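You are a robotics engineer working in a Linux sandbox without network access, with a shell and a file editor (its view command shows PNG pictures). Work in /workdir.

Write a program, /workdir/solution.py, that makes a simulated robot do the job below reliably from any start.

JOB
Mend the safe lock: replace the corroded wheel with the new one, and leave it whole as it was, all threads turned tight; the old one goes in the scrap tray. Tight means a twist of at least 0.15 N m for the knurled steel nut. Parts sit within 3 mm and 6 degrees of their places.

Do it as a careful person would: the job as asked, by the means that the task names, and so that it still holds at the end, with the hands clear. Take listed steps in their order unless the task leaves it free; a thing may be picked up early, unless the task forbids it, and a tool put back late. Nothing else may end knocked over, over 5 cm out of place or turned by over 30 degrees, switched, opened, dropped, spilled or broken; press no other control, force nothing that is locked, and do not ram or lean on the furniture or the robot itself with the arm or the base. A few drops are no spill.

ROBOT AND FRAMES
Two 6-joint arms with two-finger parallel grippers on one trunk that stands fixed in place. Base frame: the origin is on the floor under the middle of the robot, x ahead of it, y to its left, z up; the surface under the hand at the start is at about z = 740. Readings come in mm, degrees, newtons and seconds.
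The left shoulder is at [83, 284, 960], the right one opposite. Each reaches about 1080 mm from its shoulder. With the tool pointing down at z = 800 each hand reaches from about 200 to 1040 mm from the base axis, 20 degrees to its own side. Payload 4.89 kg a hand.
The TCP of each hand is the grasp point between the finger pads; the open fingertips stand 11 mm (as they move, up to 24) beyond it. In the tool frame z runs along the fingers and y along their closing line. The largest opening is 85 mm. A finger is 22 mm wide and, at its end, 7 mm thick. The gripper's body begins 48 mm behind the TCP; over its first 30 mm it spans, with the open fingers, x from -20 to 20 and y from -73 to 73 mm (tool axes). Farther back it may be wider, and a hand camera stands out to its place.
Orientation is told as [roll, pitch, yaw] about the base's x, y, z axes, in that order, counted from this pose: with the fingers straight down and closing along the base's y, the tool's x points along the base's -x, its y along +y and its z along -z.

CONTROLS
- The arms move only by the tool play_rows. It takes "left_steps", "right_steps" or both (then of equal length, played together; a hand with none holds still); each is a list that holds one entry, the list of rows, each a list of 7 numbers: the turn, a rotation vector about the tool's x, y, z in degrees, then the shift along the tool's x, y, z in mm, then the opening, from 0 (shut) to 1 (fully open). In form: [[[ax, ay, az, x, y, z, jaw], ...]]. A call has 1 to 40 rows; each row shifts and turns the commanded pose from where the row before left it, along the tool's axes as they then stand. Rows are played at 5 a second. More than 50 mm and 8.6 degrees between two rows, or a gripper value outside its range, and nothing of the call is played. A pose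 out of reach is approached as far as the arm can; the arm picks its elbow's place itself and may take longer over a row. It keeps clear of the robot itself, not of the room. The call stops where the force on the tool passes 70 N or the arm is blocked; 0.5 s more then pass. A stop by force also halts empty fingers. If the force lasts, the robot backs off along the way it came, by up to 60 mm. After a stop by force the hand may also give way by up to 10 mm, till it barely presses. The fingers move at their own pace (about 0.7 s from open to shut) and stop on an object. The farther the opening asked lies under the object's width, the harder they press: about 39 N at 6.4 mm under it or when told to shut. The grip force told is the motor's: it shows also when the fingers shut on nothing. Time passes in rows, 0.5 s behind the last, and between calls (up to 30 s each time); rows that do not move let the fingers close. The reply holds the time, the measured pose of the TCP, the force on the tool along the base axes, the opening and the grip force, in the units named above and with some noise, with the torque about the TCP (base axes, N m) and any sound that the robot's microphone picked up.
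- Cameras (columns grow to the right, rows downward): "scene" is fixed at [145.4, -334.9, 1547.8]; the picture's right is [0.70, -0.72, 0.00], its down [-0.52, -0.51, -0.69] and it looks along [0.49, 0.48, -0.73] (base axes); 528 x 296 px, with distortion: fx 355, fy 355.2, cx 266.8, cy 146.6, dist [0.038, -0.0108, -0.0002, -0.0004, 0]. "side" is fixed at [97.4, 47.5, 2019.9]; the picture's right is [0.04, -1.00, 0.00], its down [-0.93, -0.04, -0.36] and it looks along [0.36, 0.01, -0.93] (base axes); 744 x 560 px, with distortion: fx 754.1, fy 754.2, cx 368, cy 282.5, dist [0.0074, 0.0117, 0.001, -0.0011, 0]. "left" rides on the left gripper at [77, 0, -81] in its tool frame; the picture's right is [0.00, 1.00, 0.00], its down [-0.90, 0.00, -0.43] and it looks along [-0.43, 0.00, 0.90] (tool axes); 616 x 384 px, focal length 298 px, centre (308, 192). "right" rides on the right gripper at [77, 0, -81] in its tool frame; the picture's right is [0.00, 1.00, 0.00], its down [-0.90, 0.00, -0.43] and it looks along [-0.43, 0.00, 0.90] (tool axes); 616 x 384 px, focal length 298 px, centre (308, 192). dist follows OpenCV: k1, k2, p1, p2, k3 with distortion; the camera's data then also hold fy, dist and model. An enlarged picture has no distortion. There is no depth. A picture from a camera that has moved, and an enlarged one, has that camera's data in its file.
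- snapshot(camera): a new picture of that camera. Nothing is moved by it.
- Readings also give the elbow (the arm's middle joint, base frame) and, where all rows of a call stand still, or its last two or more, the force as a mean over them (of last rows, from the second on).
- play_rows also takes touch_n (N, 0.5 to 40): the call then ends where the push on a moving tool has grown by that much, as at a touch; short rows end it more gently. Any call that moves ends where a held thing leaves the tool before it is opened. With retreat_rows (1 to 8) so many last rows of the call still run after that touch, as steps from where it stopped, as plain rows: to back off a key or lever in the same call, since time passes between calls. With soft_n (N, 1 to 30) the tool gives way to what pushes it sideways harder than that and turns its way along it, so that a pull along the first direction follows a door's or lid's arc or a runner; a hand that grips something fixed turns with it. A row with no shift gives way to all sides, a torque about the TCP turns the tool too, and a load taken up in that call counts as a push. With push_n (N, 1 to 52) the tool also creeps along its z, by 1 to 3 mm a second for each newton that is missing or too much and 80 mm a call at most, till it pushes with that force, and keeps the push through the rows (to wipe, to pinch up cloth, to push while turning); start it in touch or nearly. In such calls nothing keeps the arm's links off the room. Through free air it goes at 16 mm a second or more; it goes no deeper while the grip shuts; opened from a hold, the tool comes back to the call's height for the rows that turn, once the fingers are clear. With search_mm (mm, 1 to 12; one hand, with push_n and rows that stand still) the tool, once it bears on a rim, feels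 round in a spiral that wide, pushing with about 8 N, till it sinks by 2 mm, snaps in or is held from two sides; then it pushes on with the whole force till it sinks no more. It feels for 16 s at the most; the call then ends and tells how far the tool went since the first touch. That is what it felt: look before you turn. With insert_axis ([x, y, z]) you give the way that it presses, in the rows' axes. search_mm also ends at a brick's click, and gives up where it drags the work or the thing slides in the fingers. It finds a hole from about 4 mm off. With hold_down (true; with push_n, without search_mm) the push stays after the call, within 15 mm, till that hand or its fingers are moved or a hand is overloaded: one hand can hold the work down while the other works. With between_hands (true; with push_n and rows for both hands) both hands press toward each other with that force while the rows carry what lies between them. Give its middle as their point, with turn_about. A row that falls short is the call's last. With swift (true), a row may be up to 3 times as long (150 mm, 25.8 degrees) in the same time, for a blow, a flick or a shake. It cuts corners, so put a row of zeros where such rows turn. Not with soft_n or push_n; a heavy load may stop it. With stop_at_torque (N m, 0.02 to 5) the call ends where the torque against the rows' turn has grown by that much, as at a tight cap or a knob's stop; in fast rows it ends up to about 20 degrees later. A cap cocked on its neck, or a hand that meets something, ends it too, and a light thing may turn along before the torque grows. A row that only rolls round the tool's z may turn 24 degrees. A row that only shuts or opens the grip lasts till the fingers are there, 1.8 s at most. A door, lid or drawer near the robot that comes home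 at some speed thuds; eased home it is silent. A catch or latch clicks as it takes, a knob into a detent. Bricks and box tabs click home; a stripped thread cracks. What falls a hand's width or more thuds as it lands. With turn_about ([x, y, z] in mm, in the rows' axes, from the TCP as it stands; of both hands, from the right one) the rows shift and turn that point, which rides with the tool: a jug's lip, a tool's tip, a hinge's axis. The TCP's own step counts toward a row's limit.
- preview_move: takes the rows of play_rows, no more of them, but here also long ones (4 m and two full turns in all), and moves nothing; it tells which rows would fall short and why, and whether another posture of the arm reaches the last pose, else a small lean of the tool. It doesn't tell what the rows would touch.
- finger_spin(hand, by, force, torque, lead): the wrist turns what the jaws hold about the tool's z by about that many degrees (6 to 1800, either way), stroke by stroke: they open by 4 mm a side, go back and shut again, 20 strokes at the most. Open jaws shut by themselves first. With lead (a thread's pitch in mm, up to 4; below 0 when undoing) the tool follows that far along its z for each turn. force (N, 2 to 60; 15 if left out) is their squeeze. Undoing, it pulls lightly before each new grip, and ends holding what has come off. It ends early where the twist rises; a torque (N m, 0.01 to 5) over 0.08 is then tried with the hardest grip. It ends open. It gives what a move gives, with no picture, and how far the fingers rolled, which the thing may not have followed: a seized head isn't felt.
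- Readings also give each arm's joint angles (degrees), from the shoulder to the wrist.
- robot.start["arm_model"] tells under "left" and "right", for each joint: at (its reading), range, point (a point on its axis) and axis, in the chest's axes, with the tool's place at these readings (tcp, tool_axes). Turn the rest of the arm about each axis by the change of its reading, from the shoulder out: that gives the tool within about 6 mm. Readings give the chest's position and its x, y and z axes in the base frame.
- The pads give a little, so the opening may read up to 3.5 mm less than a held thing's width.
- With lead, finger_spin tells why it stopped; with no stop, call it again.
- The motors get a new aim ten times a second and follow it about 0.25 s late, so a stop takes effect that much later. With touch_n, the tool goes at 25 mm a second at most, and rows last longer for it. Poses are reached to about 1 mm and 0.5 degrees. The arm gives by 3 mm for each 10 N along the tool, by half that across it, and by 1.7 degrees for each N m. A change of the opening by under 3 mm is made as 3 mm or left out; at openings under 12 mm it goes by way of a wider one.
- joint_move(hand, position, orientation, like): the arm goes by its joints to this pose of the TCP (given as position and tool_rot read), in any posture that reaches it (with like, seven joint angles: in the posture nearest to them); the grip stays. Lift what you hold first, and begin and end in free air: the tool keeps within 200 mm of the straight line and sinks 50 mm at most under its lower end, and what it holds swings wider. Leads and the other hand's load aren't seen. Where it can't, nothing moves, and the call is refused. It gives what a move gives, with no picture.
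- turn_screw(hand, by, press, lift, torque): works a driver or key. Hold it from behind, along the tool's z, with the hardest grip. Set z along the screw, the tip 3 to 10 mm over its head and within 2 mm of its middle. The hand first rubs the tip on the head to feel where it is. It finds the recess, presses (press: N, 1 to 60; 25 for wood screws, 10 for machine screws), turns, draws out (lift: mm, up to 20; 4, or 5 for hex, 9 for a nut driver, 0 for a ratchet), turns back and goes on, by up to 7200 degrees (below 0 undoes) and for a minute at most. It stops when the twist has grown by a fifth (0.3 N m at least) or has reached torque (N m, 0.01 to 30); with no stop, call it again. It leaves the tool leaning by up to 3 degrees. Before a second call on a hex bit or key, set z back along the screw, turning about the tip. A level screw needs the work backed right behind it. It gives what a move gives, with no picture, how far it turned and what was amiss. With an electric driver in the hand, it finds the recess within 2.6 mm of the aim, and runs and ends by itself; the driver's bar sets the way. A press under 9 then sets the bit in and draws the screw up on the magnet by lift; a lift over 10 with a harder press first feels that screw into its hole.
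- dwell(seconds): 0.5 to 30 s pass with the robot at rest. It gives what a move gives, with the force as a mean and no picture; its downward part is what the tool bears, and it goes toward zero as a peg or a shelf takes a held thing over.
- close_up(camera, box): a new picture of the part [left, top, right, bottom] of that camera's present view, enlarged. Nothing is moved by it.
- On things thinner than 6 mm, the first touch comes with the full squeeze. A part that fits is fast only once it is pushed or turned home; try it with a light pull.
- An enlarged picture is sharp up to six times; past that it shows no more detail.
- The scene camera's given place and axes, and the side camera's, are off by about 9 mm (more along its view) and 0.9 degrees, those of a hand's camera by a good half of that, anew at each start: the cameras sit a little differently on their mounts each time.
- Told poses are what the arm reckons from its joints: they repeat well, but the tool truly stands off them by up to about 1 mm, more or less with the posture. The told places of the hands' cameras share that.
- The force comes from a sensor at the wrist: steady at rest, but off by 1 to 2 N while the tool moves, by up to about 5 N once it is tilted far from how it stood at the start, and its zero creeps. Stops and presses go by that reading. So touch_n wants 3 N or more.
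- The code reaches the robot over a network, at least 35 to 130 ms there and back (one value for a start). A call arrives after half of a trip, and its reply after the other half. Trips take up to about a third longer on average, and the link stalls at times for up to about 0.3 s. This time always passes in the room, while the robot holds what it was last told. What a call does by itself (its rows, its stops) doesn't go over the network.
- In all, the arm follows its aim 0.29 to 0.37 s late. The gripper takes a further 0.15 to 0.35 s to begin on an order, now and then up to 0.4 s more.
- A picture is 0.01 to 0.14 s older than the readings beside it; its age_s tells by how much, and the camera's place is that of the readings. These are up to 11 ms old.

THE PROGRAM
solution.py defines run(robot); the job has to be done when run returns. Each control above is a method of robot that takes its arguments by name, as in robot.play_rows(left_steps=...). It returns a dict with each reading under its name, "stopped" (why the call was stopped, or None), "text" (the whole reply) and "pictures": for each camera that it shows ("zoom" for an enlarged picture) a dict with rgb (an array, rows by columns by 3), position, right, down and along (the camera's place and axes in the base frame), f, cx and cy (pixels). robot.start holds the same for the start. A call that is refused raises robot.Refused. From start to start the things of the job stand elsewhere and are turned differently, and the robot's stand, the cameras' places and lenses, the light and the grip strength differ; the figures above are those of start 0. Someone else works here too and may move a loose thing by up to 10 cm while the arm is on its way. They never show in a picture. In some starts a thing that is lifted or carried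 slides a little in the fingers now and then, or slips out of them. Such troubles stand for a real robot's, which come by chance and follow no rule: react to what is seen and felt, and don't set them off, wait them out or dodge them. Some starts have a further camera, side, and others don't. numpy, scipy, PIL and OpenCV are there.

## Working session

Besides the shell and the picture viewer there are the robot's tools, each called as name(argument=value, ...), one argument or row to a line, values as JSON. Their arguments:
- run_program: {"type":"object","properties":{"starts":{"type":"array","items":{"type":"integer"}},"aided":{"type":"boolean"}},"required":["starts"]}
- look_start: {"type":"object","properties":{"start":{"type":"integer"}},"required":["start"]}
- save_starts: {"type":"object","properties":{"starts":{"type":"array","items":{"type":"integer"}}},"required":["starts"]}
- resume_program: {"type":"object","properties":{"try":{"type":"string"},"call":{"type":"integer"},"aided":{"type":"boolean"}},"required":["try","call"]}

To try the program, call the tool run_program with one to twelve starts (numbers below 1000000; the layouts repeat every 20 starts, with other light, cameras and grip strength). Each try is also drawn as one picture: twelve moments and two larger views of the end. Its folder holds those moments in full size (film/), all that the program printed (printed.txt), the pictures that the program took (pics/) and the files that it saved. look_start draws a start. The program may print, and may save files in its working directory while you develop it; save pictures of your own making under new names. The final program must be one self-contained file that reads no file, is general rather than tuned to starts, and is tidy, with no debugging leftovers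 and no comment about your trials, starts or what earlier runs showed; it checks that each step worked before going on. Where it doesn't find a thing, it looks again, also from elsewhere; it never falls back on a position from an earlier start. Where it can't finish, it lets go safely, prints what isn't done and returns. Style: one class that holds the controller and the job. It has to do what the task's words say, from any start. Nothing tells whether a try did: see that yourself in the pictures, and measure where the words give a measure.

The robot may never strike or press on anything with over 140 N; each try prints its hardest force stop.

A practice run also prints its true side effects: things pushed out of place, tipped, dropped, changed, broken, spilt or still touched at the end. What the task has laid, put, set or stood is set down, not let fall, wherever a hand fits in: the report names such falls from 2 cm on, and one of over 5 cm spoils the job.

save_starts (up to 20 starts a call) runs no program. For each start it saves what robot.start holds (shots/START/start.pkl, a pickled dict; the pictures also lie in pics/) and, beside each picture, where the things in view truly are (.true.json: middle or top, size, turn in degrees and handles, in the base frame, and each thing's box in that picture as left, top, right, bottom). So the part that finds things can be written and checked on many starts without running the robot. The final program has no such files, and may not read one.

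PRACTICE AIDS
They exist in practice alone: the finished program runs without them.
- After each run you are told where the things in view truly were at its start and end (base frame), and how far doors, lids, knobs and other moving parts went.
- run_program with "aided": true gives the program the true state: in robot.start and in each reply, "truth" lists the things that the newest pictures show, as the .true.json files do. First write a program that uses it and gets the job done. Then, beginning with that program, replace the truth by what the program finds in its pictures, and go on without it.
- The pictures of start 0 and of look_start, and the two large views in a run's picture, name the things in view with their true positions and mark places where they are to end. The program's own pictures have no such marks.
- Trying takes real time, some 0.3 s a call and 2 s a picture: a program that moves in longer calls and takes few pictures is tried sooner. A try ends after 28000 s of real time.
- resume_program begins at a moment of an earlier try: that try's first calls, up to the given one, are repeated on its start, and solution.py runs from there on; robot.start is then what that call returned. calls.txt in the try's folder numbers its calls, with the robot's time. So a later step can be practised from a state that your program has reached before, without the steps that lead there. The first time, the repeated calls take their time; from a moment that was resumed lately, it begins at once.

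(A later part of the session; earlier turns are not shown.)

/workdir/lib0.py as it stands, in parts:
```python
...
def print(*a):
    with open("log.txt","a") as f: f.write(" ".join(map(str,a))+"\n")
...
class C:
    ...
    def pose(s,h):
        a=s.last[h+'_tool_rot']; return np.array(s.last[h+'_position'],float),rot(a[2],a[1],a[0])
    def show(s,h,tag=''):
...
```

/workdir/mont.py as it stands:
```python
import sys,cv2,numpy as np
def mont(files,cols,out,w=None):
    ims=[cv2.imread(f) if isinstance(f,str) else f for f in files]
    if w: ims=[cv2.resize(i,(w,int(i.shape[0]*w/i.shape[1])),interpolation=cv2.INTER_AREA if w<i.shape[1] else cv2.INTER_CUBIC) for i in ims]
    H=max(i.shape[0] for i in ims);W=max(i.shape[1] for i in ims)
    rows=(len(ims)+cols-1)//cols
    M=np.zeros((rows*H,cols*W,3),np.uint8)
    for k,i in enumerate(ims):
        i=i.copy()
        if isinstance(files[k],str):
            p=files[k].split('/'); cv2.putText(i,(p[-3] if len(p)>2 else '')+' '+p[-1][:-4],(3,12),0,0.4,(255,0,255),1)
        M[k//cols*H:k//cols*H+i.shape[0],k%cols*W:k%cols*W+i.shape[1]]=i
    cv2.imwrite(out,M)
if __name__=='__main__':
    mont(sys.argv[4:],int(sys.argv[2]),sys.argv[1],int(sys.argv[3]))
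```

run_program(
  starts=[0,3,6,13],
  aided=true,
)

```text
start 0: the program ran to its end; ended at 258 s after 159 calls; force stops 0; side effects: none; picture: runs/006_start0/film.png
truly, at the start (base frame, mm): wheel middle [512.0, 248.0, 761.0], turned -107.0 degrees; safe lock cover middle [635.0, 20.0, 784.0], turned -90.0 degrees; knurled steel nut middle [662.0, 62.0, 809.0], turned -90.0 degrees; knurled steel nut middle [608.0, -22.0, 809.0], turned -90.0 degrees; scrap top [546.0, -200.0, 744.0], turned -65.0 degrees; scrap tray middle [546.0, -200.0, 752.0], turned -65.0 degrees; safe lock parts board middle [596.0, 301.0, 748.0], turned -107.0 degrees; safe lock plate middle [635.0, 20.0, 775.0], turned -90.0 degrees; safe lock leaflet middle [865.0, 20.0, 873.0], turned -90.0 degrees
truly, at the end (base frame, mm): wheel middle [635.0, 34.0, 759.0], turned -90.0 degrees; wheel middle [635.0, 34.0, 768.0], turned -90.0 degrees; wheel middle [512.0, 248.0, 761.0], turned -107.0 degrees; drive cam middle [635.0, 34.0, 786.0], turned -90.0 degrees; blue drop arm middle [651.0, 2.0, 790.0], turned -90.0 degrees; safe lock cover middle [405.0, 20.0, 772.0], turned -90.0 degrees; knurled steel nut middle [525.0, 40.0, 746.0], turned -81.0 degrees; knurled steel nut middle [525.0, -19.0, 746.0], turned -76.0 degrees; corroded wheel middle [635.0, 34.0, 777.0], turned -90.0 degrees; scrap top [546.0, -200.0, 744.0], turned -65.0 degrees; safe lock plate middle [635.0, 20.0, 775.0], turned -90.0 degrees; scrap tray middle [546.0, -200.0, 752.0], turned -65.0 degrees; safe lock parts board middle [596.0, 301.0, 748.0], turned -107.0 degrees; safe lock leaflet middle [865.0, 20.0, 873.0], turned -90.0 degrees

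start 3: the program ran to its end; ended at 261 s after 157 calls; force stops 0; side effects: none; picture: runs/006_start3/film.png
truly, at the start (base frame, mm): wheel middle [587.0, 176.0, 761.0], turned -92.0 degrees; safe lock cover middle [735.0, -30.0, 784.0], turned -90.0 degrees; knurled steel nut middle [762.0, 12.0, 809.0], turned -90.0 degrees; knurled steel nut middle [708.0, -72.0, 809.0], turned -90.0 degrees; scrap top [721.0, -190.0, 744.0], turned -110.0 degrees; safe lock parts board middle [655.0, 248.0, 748.0], turned -92.0 degrees; scrap tray middle [721.0, -190.0, 752.0], turned -110.0 degrees; safe lock plate middle [735.0, -30.0, 775.0], turned -90.0 degrees
truly, at the end (base frame, mm): wheel middle [735.0, -16.0, 759.0], turned -90.0 degrees; wheel middle [735.0, -16.0, 768.0], turned -90.0 degrees; wheel middle [587.0, 176.0, 761.0], turned -92.0 degrees; drive cam middle [735.0, -16.0, 786.0], turned -90.0 degrees; blue drop arm middle [750.0, -48.0, 790.0], turned -90.0 degrees; safe lock cover middle [505.0, -30.0, 772.0], turned -90.0 degrees; knurled steel nut middle [624.0, -9.0, 746.0], turned -81.0 degrees; knurled steel nut middle [626.0, -69.0, 746.0], turned -76.0 degrees; corroded wheel middle [735.0, -16.0, 777.0], turned -90.0 degrees; scrap top [721.0, -190.0, 744.0], turned -110.0 degrees; safe lock plate middle [735.0, -30.0, 775.0], turned -90.0 degrees; scrap tray middle [721.0, -190.0, 752.0], turned -110.0 degrees; safe lock parts board middle [655.0, 248.0, 748.0], turned -92.0 degrees; safe lock leaflet middle [971.0, -16.0, 873.0], turned -89.0 degrees

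start 6: the program ran to its end; ended at 246 s after 156 calls; force stops 0; side effects: none; picture: runs/006_start6/film.png
truly, at the start (base frame, mm): wheel middle [593.0, 223.0, 761.0], turned -90.0 degrees; safe lock cover middle [735.0, 20.0, 784.0], turned -90.0 degrees; knurled steel nut middle [762.0, 62.0, 809.0], turned -90.0 degrees; knurled steel nut middle [708.0, -22.0, 809.0], turned -90.0 degrees; scrap top [705.0, -237.0, 744.0], turned -121.0 degrees; safe lock parts board middle [658.0, 297.0, 748.0], turned -90.0 degrees; scrap tray middle [705.0, -237.0, 752.0], turned -121.0 degrees; safe lock plate middle [735.0, 20.0, 775.0], turned -90.0 degrees; safe lock leaflet middle [952.0, -3.0, 873.0], turned -87.0 degrees
truly, at the end (base frame, mm): wheel middle [735.0, 34.0, 759.0], turned -90.0 degrees; wheel middle [735.0, 34.0, 768.0], turned -90.0 degrees; wheel middle [593.0, 223.0, 761.0], turned -90.0 degrees; drive cam middle [735.0, 34.0, 786.0], turned -90.0 degrees; blue drop arm middle [750.0, 1.0, 790.0], turned -90.0 degrees; safe lock cover middle [505.0, 20.0, 772.0], turned -90.0 degrees; knurled steel nut middle [626.0, 40.0, 746.0], turned -88.0 degrees; knurled steel nut middle [625.0, -20.0, 746.0], turned -77.0 degrees; corroded wheel middle [735.0, 34.0, 777.0], turned -90.0 degrees; scrap top [705.0, -237.0, 744.0], turned -121.0 degrees; safe lock plate middle [735.0, 20.0, 775.0], turned -90.0 degrees; scrap tray middle [705.0, -237.0, 752.0], turned -121.0 degrees; safe lock parts board middle [658.0, 297.0, 748.0], turned -90.0 degrees; safe lock leaflet middle [952.0, -3.0, 873.0], turned -87.0 degrees

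start 13: the program ran to its end; ended at 253 s after 150 calls; force stops 0; side effects: none; picture: runs/006_start13/film.png
truly, at the start (base frame, mm): wheel middle [566.0, 210.0, 761.0], turned -74.0 degrees; safe lock cover middle [685.0, 70.0, 784.0], turned -90.0 degrees; knurled steel nut middle [712.0, 112.0, 809.0], turned -90.0 degrees; knurled steel nut middle [658.0, 28.0, 809.0], turned -90.0 degrees; scrap top [708.0, -164.0, 744.0], turned -76.0 degrees; scrap tray middle [708.0, -164.0, 752.0], turned -76.0 degrees; safe lock parts board middle [609.0, 300.0, 748.0], turned -74.0 degrees; safe lock plate middle [685.0, 70.0, 775.0], turned -90.0 degrees
truly, at the end (base frame, mm): wheel middle [685.0, 84.0, 759.0], turned -90.0 degrees; wheel middle [685.0, 84.0, 768.0], turned -90.0 degrees; wheel middle [566.0, 210.0, 761.0], turned -74.0 degrees; drive cam middle [685.0, 84.0, 786.0], turned -90.0 degrees; blue drop arm middle [700.0, 52.0, 790.0], turned -90.0 degrees; safe lock cover middle [455.0, 70.0, 772.0], turned -90.0 degrees; knurled steel nut middle [575.0, 91.0, 746.0], turned -92.0 degrees; knurled steel nut middle [575.0, 30.0, 746.0], turned -79.0 degrees; corroded wheel middle [685.0, 84.0, 777.0], turned -90.0 degrees; scrap top [708.0, -164.0, 744.0], turned -76.0 degrees; safe lock plate middle [685.0, 70.0, 775.0], turned -90.0 degrees; safe lock parts board middle [609.0, 300.0, 748.0], turned -74.0 degrees; scrap tray middle [708.0, -164.0, 752.0], turned -76.0 degrees; safe lock leaflet middle [918.0, 76.0, 873.0], turned -91.0 degrees
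```

```bash
cd /workdir; for d in runs/006*; do echo $d; grep "'name'" $d/log.txt | cut -c1-200; done; tail -42 runs/006_start0/log.txt | grep -v name | cut -c1-130
```

```text
runs/006_start0
    {'name': 'wheel', 'centre': [635.0, 34.0, 759.0], 'size': [52.0, 52.0, 9.0], 'yaw': -90.0, 'tilt': 0, 'foot_top_z': [755.0, 764.0]}
    {'name': 'wheel', 'centre': [635.0, 34.0, 768.0], 'size': [52.0, 52.0, 9.0], 'yaw': -90.0, 'tilt': 0, 'foot_top_z': [764.0, 773.0]}
    {'name': 'wheel', 'centre': [512.0, 248.0, 761.0], 'size': [52.0, 52.0, 9.0], 'yaw': -107.0, 'tilt': 0, 'foot_top_z': [757.0, 766.0]}
    {'name': 'drive cam', 'centre': [635.0, 34.0, 786.0], 'size': [52.0, 52.0, 9.0], 'yaw': -90.0, 'tilt': 0, 'foot_top_z': [782.0, 791.0]}
    {'name': 'blue drop arm', 'centre': [651.0, 2.0, 790.0], 'size': [53.0, 13.0, 8.0], 'yaw': -90.0, 'tilt': 1, 'foot_top_z': [785.0, 794.0]}
    {'name': 'safe lock cover', 'centre': [405.0, 20.0, 772.0], 'size': [106.0, 76.0, 64.0], 'yaw': -90.0, 'tilt': 0, 'foot_top_z': [740.0, 804.0]}
    {'name': 'knurled steel nut', 'centre': [525.0, 40.0, 746.0], 'size': [22.0, 22.0, 13.0], 'yaw': -81.0, 'tilt': 0, 'foot_top_z': [740.0, 753.0]}
    {'name': 'knurled steel nut', 'centre': [525.0, -19.0, 746.0], 'size': [22.0, 22.0, 13.0], 'yaw': -76.0, 'tilt': 0, 'foot_top_z': [740.0, 753.0]}
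    {'name': 'corroded wheel', 'centre': [635.0, 34.0, 777.0], 'size': [52.0, 52.0, 9.0], 'yaw': -90.0, 'tilt': 0, 'foot_top_z': [773.0, 782.0]}
    {'name': 'safe lock plate', 'centre': [635.0, 20.0, 775.0], 'size': [130.0, 96.0, 71.0], 'yaw': -90.0, 'tilt': 0, 'foot_top_z': [740.0, 811.0]}
runs/006_start13
    {'name': 'wheel', 'centre': [685.0, 84.0, 759.0], 'size': [52.0, 52.0, 9.0], 'yaw': -90.0, 'tilt': 0, 'foot_top_z': [755.0, 764.0]}
    {'name': 'wheel', 'centre': [685.0, 84.0, 768.0], 'size': [52.0, 52.0, 9.0], 'yaw': -90.0, 'tilt': 0, 'foot_top_z': [764.0, 773.0]}
    {'name': 'wheel', 'centre': [566.0, 210.0, 761.0], 'size': [52.0, 52.0, 9.0], 'yaw': -74.0, 'tilt': 0, 'foot_top_z': [757.0, 766.0]}
    {'name': 'drive cam', 'centre': [685.0, 84.0, 786.0], 'size': [52.0, 52.0, 9.0], 'yaw': -90.0, 'tilt': 0, 'foot_top_z': [782.0, 791.0]}
    {'name': 'blue drop arm', 'centre': [700.0, 52.0, 790.0], 'size': [53.0, 13.0, 8.0], 'yaw': -90.0, 'tilt': 1, 'foot_top_z': [785.0, 794.0]}
    {'name': 'safe lock cover', 'centre': [455.0, 70.0, 772.0], 'size': [106.0, 76.0, 64.0], 'yaw': -90.0, 'tilt': 0, 'foot_top_z': [740.0, 804.0]}
    {'name': 'knurled steel nut', 'centre': [575.0, 91.0, 746.0], 'size': [22.0, 22.0, 13.0], 'yaw': -92.0, 'tilt': 0, 'foot_top_z': [740.0, 753.0]}
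    {'name': 'knurled steel nut', 'centre': [575.0, 30.0, 746.0], 'size': [22.0, 22.0, 13.0], 'yaw': -79.0, 'tilt': 0, 'foot_top_z': [740.0, 753.0]}
    {'name': 'corroded wheel', 'centre': [685.0, 84.0, 777.0], 'size': [52.0, 52.0, 9.0], 'yaw': -90.0, 'tilt': 0, 'foot_top_z': [773.0, 782.0]}
    {'name': 'safe lock plate', 'centre': [685.0, 70.0, 775.0], 'size': [130.0, 96.0, 71.0], 'yaw': -90.0, 'tilt': 0, 'foot_top_z': [740.0, 811.0]}
runs/006_start3
    {'name': 'wheel', 'centre': [735.0, -16.0, 759.0], 'size': [52.0, 52.0, 9.0], 'yaw': -90.0, 'tilt': 0, 'foot_top_z': [755.0, 764.0]}
    {'name': 'wheel', 'centre': [735.0, -16.0, 768.0], 'size': [52.0, 52.0, 9.0], 'yaw': -90.0, 'tilt': 0, 'foot_top_z': [764.0, 773.0]}
    {'name': 'wheel', 'centre': [587.0, 176.0, 761.0], 'size': [52.0, 52.0, 9.0], 'yaw': -92.0, 'tilt': 0, 'foot_top_z': [757.0, 766.0]}
    {'name': 'drive cam', 'centre': [735.0, -16.0, 786.0], 'size': [52.0, 52.0, 9.0], 'yaw': -90.0, 'tilt': 0, 'foot_top_z': [782.0, 791.0]}
    {'name': 'blue drop arm', 'centre': [750.0, -48.0, 790.0], 'size': [53.0, 13.0, 8.0], 'yaw': -90.0, 'tilt': 1, 'foot_top_z': [785.0, 794.0]}
    {'name': 'safe lock cover', 'centre': [505.0, -30.0, 772.0], 'size': [106.0, 76.0, 64.0], 'yaw': -90.0, 'tilt': 0, 'foot_top_z': [740.0, 804.0]}
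    {'name': 'knurled steel nut', 'centre': [624.0, -9.0, 746.0], 'size': [22.0, 22.0, 13.0], 'yaw': -81.0, 'tilt': 0, 'foot_top_z': [740.0, 753.0]}
    {'name': 'knurled steel nut', 'centre': [626.0, -69.0, 746.0], 'size': [22.0, 22.0, 13.0], 'yaw': -76.0, 'tilt': 0, 'foot_top_z': [740.0, 753.0]}
    {'name': 'corroded wheel', 'centre': [735.0, -16.0, 777.0], 'size': [52.0, 52.0, 9.0], 'yaw': -90.0, 'tilt': 0, 'foot_top_z': [773.0, 782.0]}
    {'name': 'safe lock plate', 'centre': [735.0, -30.0, 775.0], 'size': [130.0, 96.0, 71.0], 'yaw': -90.0, 'tilt': 0, 'foot_top_z': [740.0, 811.0]}
runs/006_start6
    {'name': 'wheel', 'centre': [735.0, 34.0, 759.0], 'size': [52.0, 52.0, 9.0], 'yaw': -90.0, 'tilt': 0, 'foot_top_z': [755.0, 764.0]}
    {'name': 'wheel', 'centre': [735.0, 34.0, 768.0], 'size': [52.0, 52.0, 9.0], 'yaw': -90.0, 'tilt': 0, 'foot_top_z': [764.0, 773.0]}
    {'name': 'wheel', 'centre': [593.0, 223.0, 761.0], 'size': [52.0, 52.0, 9.0], 'yaw': -90.0, 'tilt': 0, 'foot_top_z': [757.0, 766.0]}
    {'name': 'drive cam', 'centre': [735.0, 34.0, 786.0], 'size': [52.0, 52.0, 9.0], 'yaw': -90.0, 'tilt': 0, 'foot_top_z': [782.0, 791.0]}
    {'name': 'blue drop arm', 'centre': [750.0, 1.0, 790.0], 'size': [53.0, 13.0, 8.0], 'yaw': -90.0, 'tilt': 1, 'foot_top_z': [785.0, 794.0]}
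    {'name': 'safe lock cover', 'centre': [505.0, 20.0, 772.0], 'size': [106.0, 76.0, 64.0], 'yaw': -90.0, 'tilt': 0, 'foot_top_z': [740.0, 804.0]}
    {'name': 'knurled steel nut', 'centre': [626.0, 40.0, 746.0], 'size': [22.0, 22.0, 13.0], 'yaw': -88.0, 'tilt': 0, 'foot_top_z': [740.0, 753.0]}
    {'name': 'knurled steel nut', 'centre': [625.0, -20.0, 746.0], 'size': [22.0, 22.0, 13.0], 'yaw': -77.0, 'tilt': 0, 'foot_top_z': [740.0, 753.0]}
    {'name': 'corroded wheel', 'centre': [735.0, 34.0, 777.0], 'size': [52.0, 52.0, 9.0], 'yaw': -90.0, 'tilt': 0, 'foot_top_z': [773.0, 782.0]}
    {'name': 'safe lock plate', 'centre': [735.0, 20.0, 775.0], 'size': [130.0, 96.0, 71.0], 'yaw': -90.0, 'tilt': 0, 'foot_top_z': [740.0, 811.0]}
real 421.5611615180969
  off [0.  0.1 0.7] t 212.8 [635.0, 20.1, 850.7] [0.0, 0.2, -0.1] F [0.0, -0.4, -0.1] T [0.05, 0.04, 0.0] w 38.5 0.0 None
  off [-0.2  0.4  0.6] t 213.8 [634.8, 20.4, 850.6] [0.0, 0.1, 0.0] F [0.1, -0.3, 0.3] T [0.04, 0.05, 0.01] w 38.5 0.2 None
  off [ 0.3 -0.4 -0.7] t 214.7 [635.3, 19.6, 849.3] [-0.4, -0.2, 0.0] F [-0.4, 0.0, 0.3] T [0.0, -0.02, 0.02] w 38.5 0.1 None
go2 t 215.6 [634.9, 19.7, 850.3] [0.3, -0.3, 0.0] F [-0.1, 0.1, 0.2] T [-0.03, 0.01, -0.01] w 38.5 0.1 None
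  off [-0.5 -0.1 -0.4] t 216.6 [634.5, 19.9, 827.6] [0.0, 0.1, 0.0] F [0.5, -0.4, 0.1] T [0.04, 0.09, 0.01] w 38.5 0.1 None
  off [0.1 0.6 0.7] t 217.6 [635.1, 20.6, 828.7] [0.0, 0.1, 0.0] F [0.6, 0.1, 0.0] T [-0.01, 0.12, 0.01] w 38.5 0.1 None
  off [ 0.5 -0.4 -0.5] t 218.5 [635.5, 19.6, 827.5] [0.0, 0.1, 0.0] F [0.4, 0.2, -0.2] T [-0.03, 0.07, 0.02] w 38.5 0.0 None
go2 t 219.5 [634.4, 19.9, 827.6] [0.0, 0.1, 0.0] F [0.0, 0.5, 0.1] T [-0.07, 0.03, 0.01] w 38.5 0.1 None
knob t 221.2 [634.4, 19.9, 827.6] [-0.1, 0.1, 0.0] F [0.4, 0.1, -0.1] T [0.02, 0.0, 0.0] w 24.1 38.6 None
up t 223.9 [634.0, 20.1, 900.3] [-0.1, 0.1, 0.0] F [0.7, -0.4, -1.9] T [0.03, 0.12, 0.0] w 24.1 38.3 None
down t 229.2 [404.7, 19.7, 815.7] [-0.1, -0.2, 0.0] F [0.3, 0.1, -1.9] T [-0.04, 0.08, 0.01] w 24.1 38.7 stopped in row 8 (left ha
  off [ 0.4 -0.9 -0.5] t 234.4 [635.4, 19.1, 849.5] [0.0, 0.1, 0.0] F [0.2, -0.2, -0.2] T [0.02, 0.05, 0.02] w 85.3 0.0 None
  off [-0.1  0.8  0.2] t 235.3 [634.9, 20.8, 850.2] [-0.1, -0.1, 0.0] F [0.2, 0.2, -0.1] T [-0.03, 0.04, 0.01] w 85.3 0.1 None
  off [-0.4 -0.7 -0.3] t 236.2 [634.6, 19.3, 849.7] [-0.1, -0.1, 0.0] F [-0.3, -0.1, -0.3] T [0.04, -0.02, 0.01] w 85.3 0.1 None
go2 t 237.2 [635.6, 20.3, 849.5] [0.3, 0.3, 0.0] F [0.1, 0.2, -0.1] T [-0.03, 0.05, 0.0] w 85.3 0.1 None
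roll t 238.8 [635.7, 20.2, 849.6] [-0.2, 0.2, -90.1] F [0.4, 0.0, 0.3] T [-0.03, 0.08, 0.0] w 85.3 0.0 None
roll t 240.4 [635.1, 20.7, 849.5] [-0.3, 0.1, 179.9] F [0.2, 0.0, 0.1] T [0.02, 0.05, 0.01] w 85.3 0.0 None
roll t 243.7 [635.2, 20.6, 849.7] [0.3, -0.2, 90.0] F [0.2, -0.6, 0.0] T [0.09, 0.06, 0.01] w 85.3 0.0 None
  off [-0.2 -0.3  0.4] t 246.7 [544.8, 19.7, 850.4] [0.2, -0.1, 0.0] F [0.4, -0.4, -0.2] T [0.07, 0.08, 0.0] w 85.3 0.0 None
  off [-0.1 -0.4  0.3] t 247.7 [544.9, 19.6, 850.3] [0.2, 0.1, -0.1] F [0.6, -0.6, -0.2] T [0.1, 0.1, -0.01] w 85.3 0.1 None
  off [ 0.4  0.4 -0.4] t 248.6 [545.4, 20.4, 849.6] [-0.3, 0.1, 0.3] F [0.2, -0.5, -0.2] T [0.07, 0.03, -0.01] w 85.3 0.0 None
go2 t 249.6 [544.7, 19.6, 849.6] [0.0, -0.3, -0.1] F [0.7, 0.4, 0.1] T [-0.06, 0.14, 0.02] w 85.3 0.2 None
  off [-0.4  0.4  0.4] t 250.7 [544.6, 20.4, 800.4] [-0.1, 0.5, -0.1] F [0.1, -0.1, 0.4] T [0.02, 0.03, 0.01] w 85.3 0.1 None
  off [0.8 0.  0.5] t 251.6 [545.8, 20.0, 800.5] [-0.1, -0.2, -0.1] F [0.0, -0.1, 0.0] T [0.02, 0.02, -0.01] w 85.3 0.1 None
  off [-0.6  0.2 -0.6] t 252.6 [544.4, 20.2, 799.4] [0.2, 0.1, 0.4] F [0.0, 0.1, 0.2] T [-0.01, 0.03, 0.01] w 85.3 0.0 None
go2 t 253.5 [545.0, 19.2, 800.2] [0.2, 0.0, -0.2] F [-0.4, -0.7, -0.4] T [0.09, -0.04, 0.02] w 85.3 0.0 None
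  off [ 0.   1.1 -0.1] t 254.7 [545.0, 21.1, 849.9] [-0.2, -0.3, -0.2] F [0.3, 0.0, 0.3] T [0.01, 0.07, 0.0] w 85.3 0.2 None
  off [-0.2 -0.5 -0.2] t 255.6 [544.8, 19.5, 849.8] [0.2, 0.1, 0.3] F [0.5, 0.0, -0.4] T [0.01, 0.1, -0.01] w 85.3 0.2 None
  off [ 0.  -0.4  0.1] t 256.6 [545.0, 19.6, 850.1] [-0.4, 0.1, -0.1] F [0.3, 0.1, 0.1] T [-0.01, 0.06, 0.02] w 85.3 0.1 None
go2 t 257.5 [545.6, 20.3, 849.8] [0.4, 0.1, 0.0] F [0.1, 0.2, 0.3] T [-0.03, 0.03, 0.0] w 85.3 0.0 None
real 458.5746295452118
```

```bash
cd /workdir; python3 - <<'E'
import pickle,glob,cv2
from mont import mont
ims=[]
for d,k in ((0,16),(0,17),(0,18),(0,19),(0,20),(3,16),(0,14),(0,15),(0,8)):
        f=glob.glob(f'runs/006_start{d}/{k:03d}*.pkl')[0]
        ims.append(pickle.load(open(f,'rb'))['pic']['rgb'][:,:,::-1])
mont(ims,3,'pics/m.png')
E
```

```text
(no output)
```

View /workdir/pics/m.png

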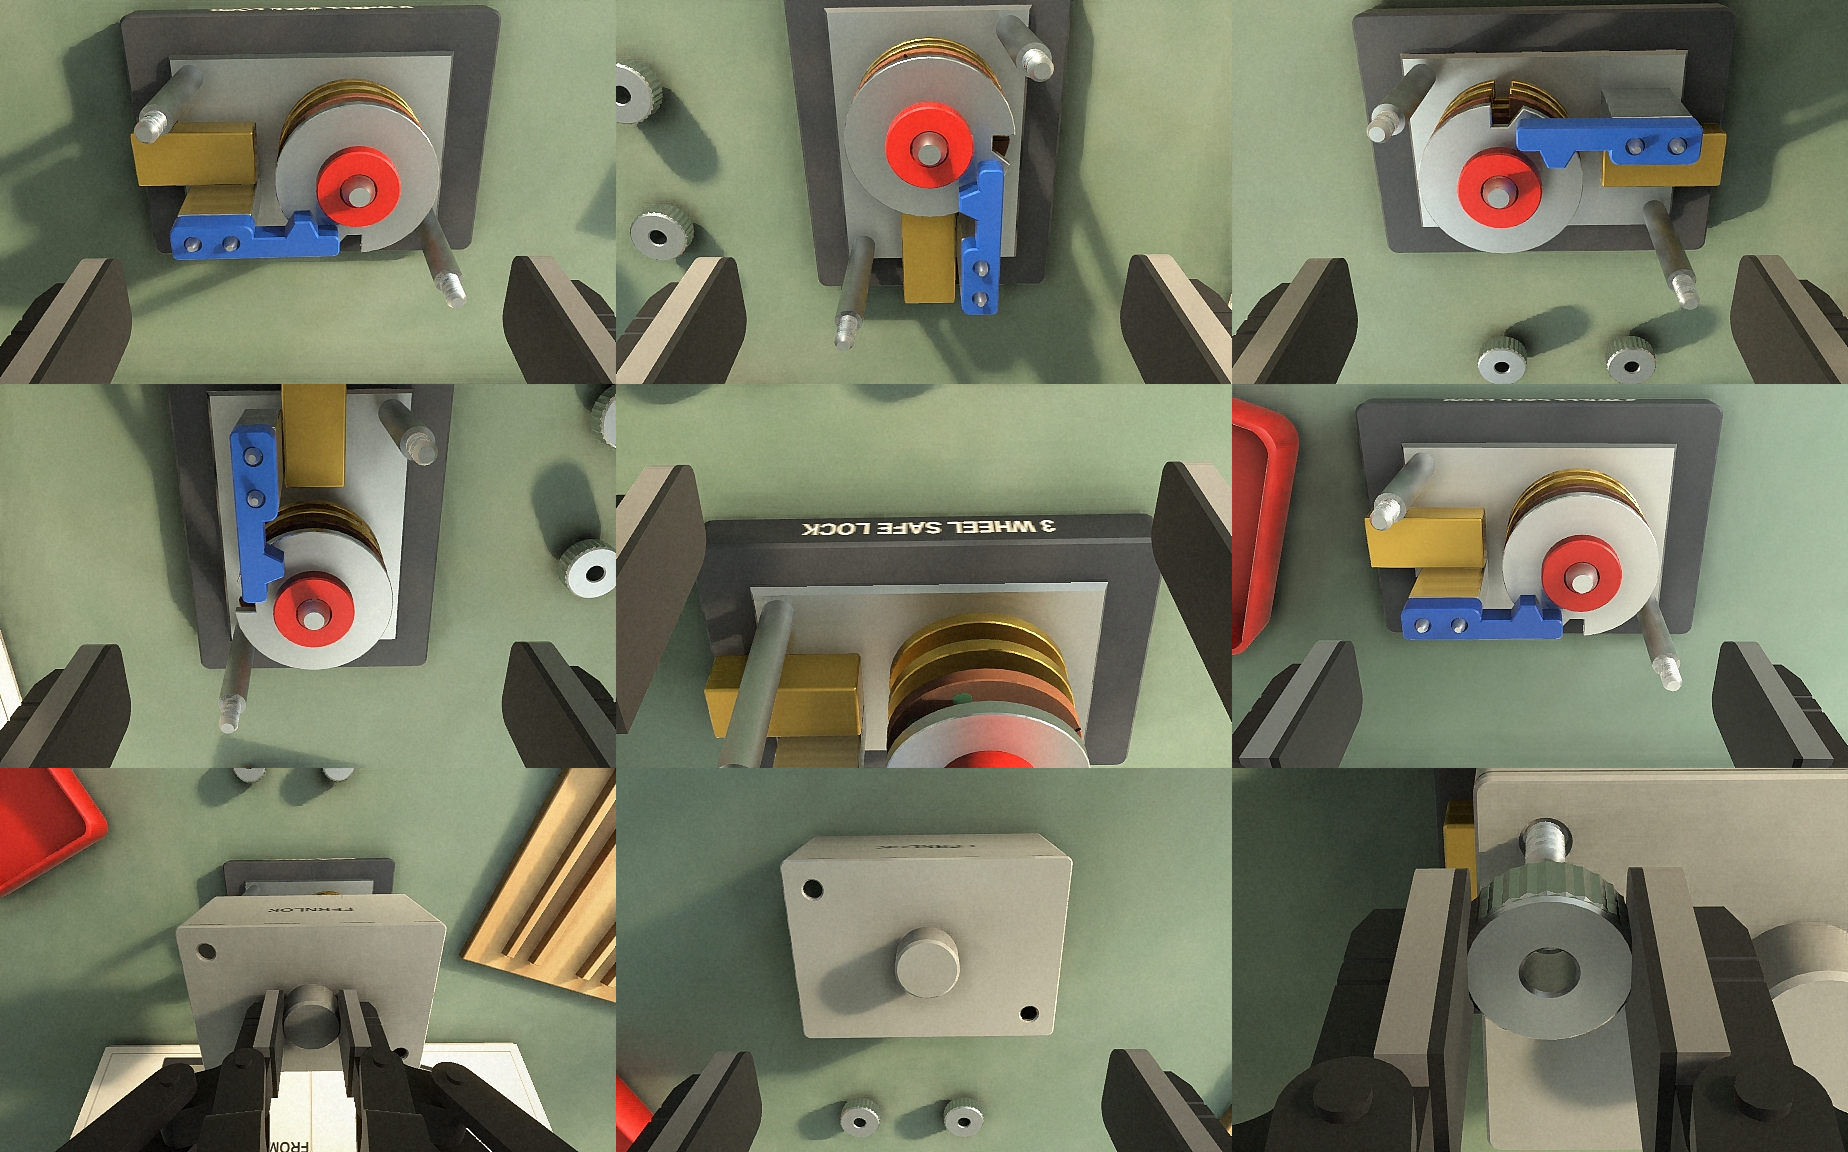

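```bash
mkdir -p /workdir/dev; cd /workdir/dev; cat > v0.py <<'E'
import numpy as np, cv2, pickle, glob
from scipy.spatial.transform import Rotation as Rot
from scipy.optimize import least_squares
def cam(pic,fix):
    A=Rot.from_matrix(np.column_stack([pic['right'],pic['down'],pic['along']])).as_matrix()
    return pic['position']+A@fix[:3], A@Rot.from_rotvec(fix[3:6],degrees=True).as_matrix()
def proj(pic,fix,P):
    p,R=cam(pic,fix); c=(np.atleast_2d(P)-p)@R
    return pic['f']*c[:,:2]/c[:,2:]+[pic['cx']-.5,pic['cy']-.5]
def ortho(pic,fix,c,z,half,res):
    n=int(2*half/res); g=(np.arange(n)-n/2)*res
    X,Y=np.meshgrid(c[0]+g,c[1]-g)
    uv=proj(pic,fix,np.c_[X.ravel(),Y.ravel(),np.full(n*n,z)]).reshape(n,n,2).astype(np.float32)
    return cv2.remap(pic['rgb'][:,:,::-1].copy(),uv[...,0],uv[...,1],cv2.INTER_CUBIC)
def grid(im,c,half,res,step=5):
    n=im.shape[0]; o=im.copy()
    for k in range(-200,200,step):
        x=int(round((k-c[0])/res+n/2)); y=int(round(n/2-(k-c[1])/res))
        cv2.line(o,(x,0),(x,n),(255,255,0),1); cv2.line(o,(0,y),(n,y),(255,255,0),1)
    im=cv2.addWeighted(im,.75,o,.25,0)
    for k in range(-200,200,step):
        x=int(round((k-c[0])/res+n/2)); y=int(round(n/2-(k-c[1])/res))
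        cv2.putText(im,str(k),(x+1,10),0,.35,(0,0,0),1); cv2.putText(im,str(k),(0,y-1),0,.35,(0,0,0),1)
    return im
def load(d,k): return pickle.load(open(glob.glob(f'/workdir/runs/{d}/{k:03d}_*.pkl')[0],'rb'))
E
cat > m1.py <<'E'
from v0 import *
import sys; sys.path.append('..')
from mont import mont
# hand-read points: post top, stud tops, pin tops in the four open views
pts={16:[(358,196),(147,130),(457,298),(192,248),(231,247)],17:[(313,154),(229,342),(425,68),(366,303),(366,271)],18:[(266,198),(457,301),(147,133),(446,147),(404,147)],19:[(313,234),(427,69),(228,342),(252,71),(255,115)]}
S={k:load('006_start0',k) for k in pts}
L=np.array([635,20,740.])
def res(x):
    P=np.array([[0,14,x[6]],[-27,-42,71],[27,42,71],x[7:10],x[10:13]])+L+[x[13],x[14],0]
    return np.concatenate([(proj(S[k]['pic'],x[:6],P)-pts[k]).ravel() for k in pts]+[x[3:6]/.5])
r=least_squares(res,[0,0,0,0,0,0,57,17,-38,58,17,-26,58,0,0]); print(r.x.round(2),np.abs(r.fun).max())
fix=r.x[:6]; L[:2]+=r.x[13:]
ims=[]
for k,c,z,half in((18,(15,-18),54,32),(17,(0,14),45,32),(16,(0,0),15,70),(18,(0,0),12,70)):
    rs=half/400
    ims.append(grid(ortho(S[k]['pic'],fix,L[:2]+c,740+z,half,rs),c,half,rs,5 if half<50 else 10))
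mont(ims,2,'../pics/m.png')
E
python3 m1.py
```

```text
[-1.240e+00  5.420e+00 -2.860e+00  7.500e-01 -1.000e-02  6.500e-01
  5.559e+01  1.649e+01 -3.819e+01  5.740e+01  1.640e+01 -2.602e+01
  5.718e+01  2.000e-01 -1.400e-01] 1.8750338310912866
```

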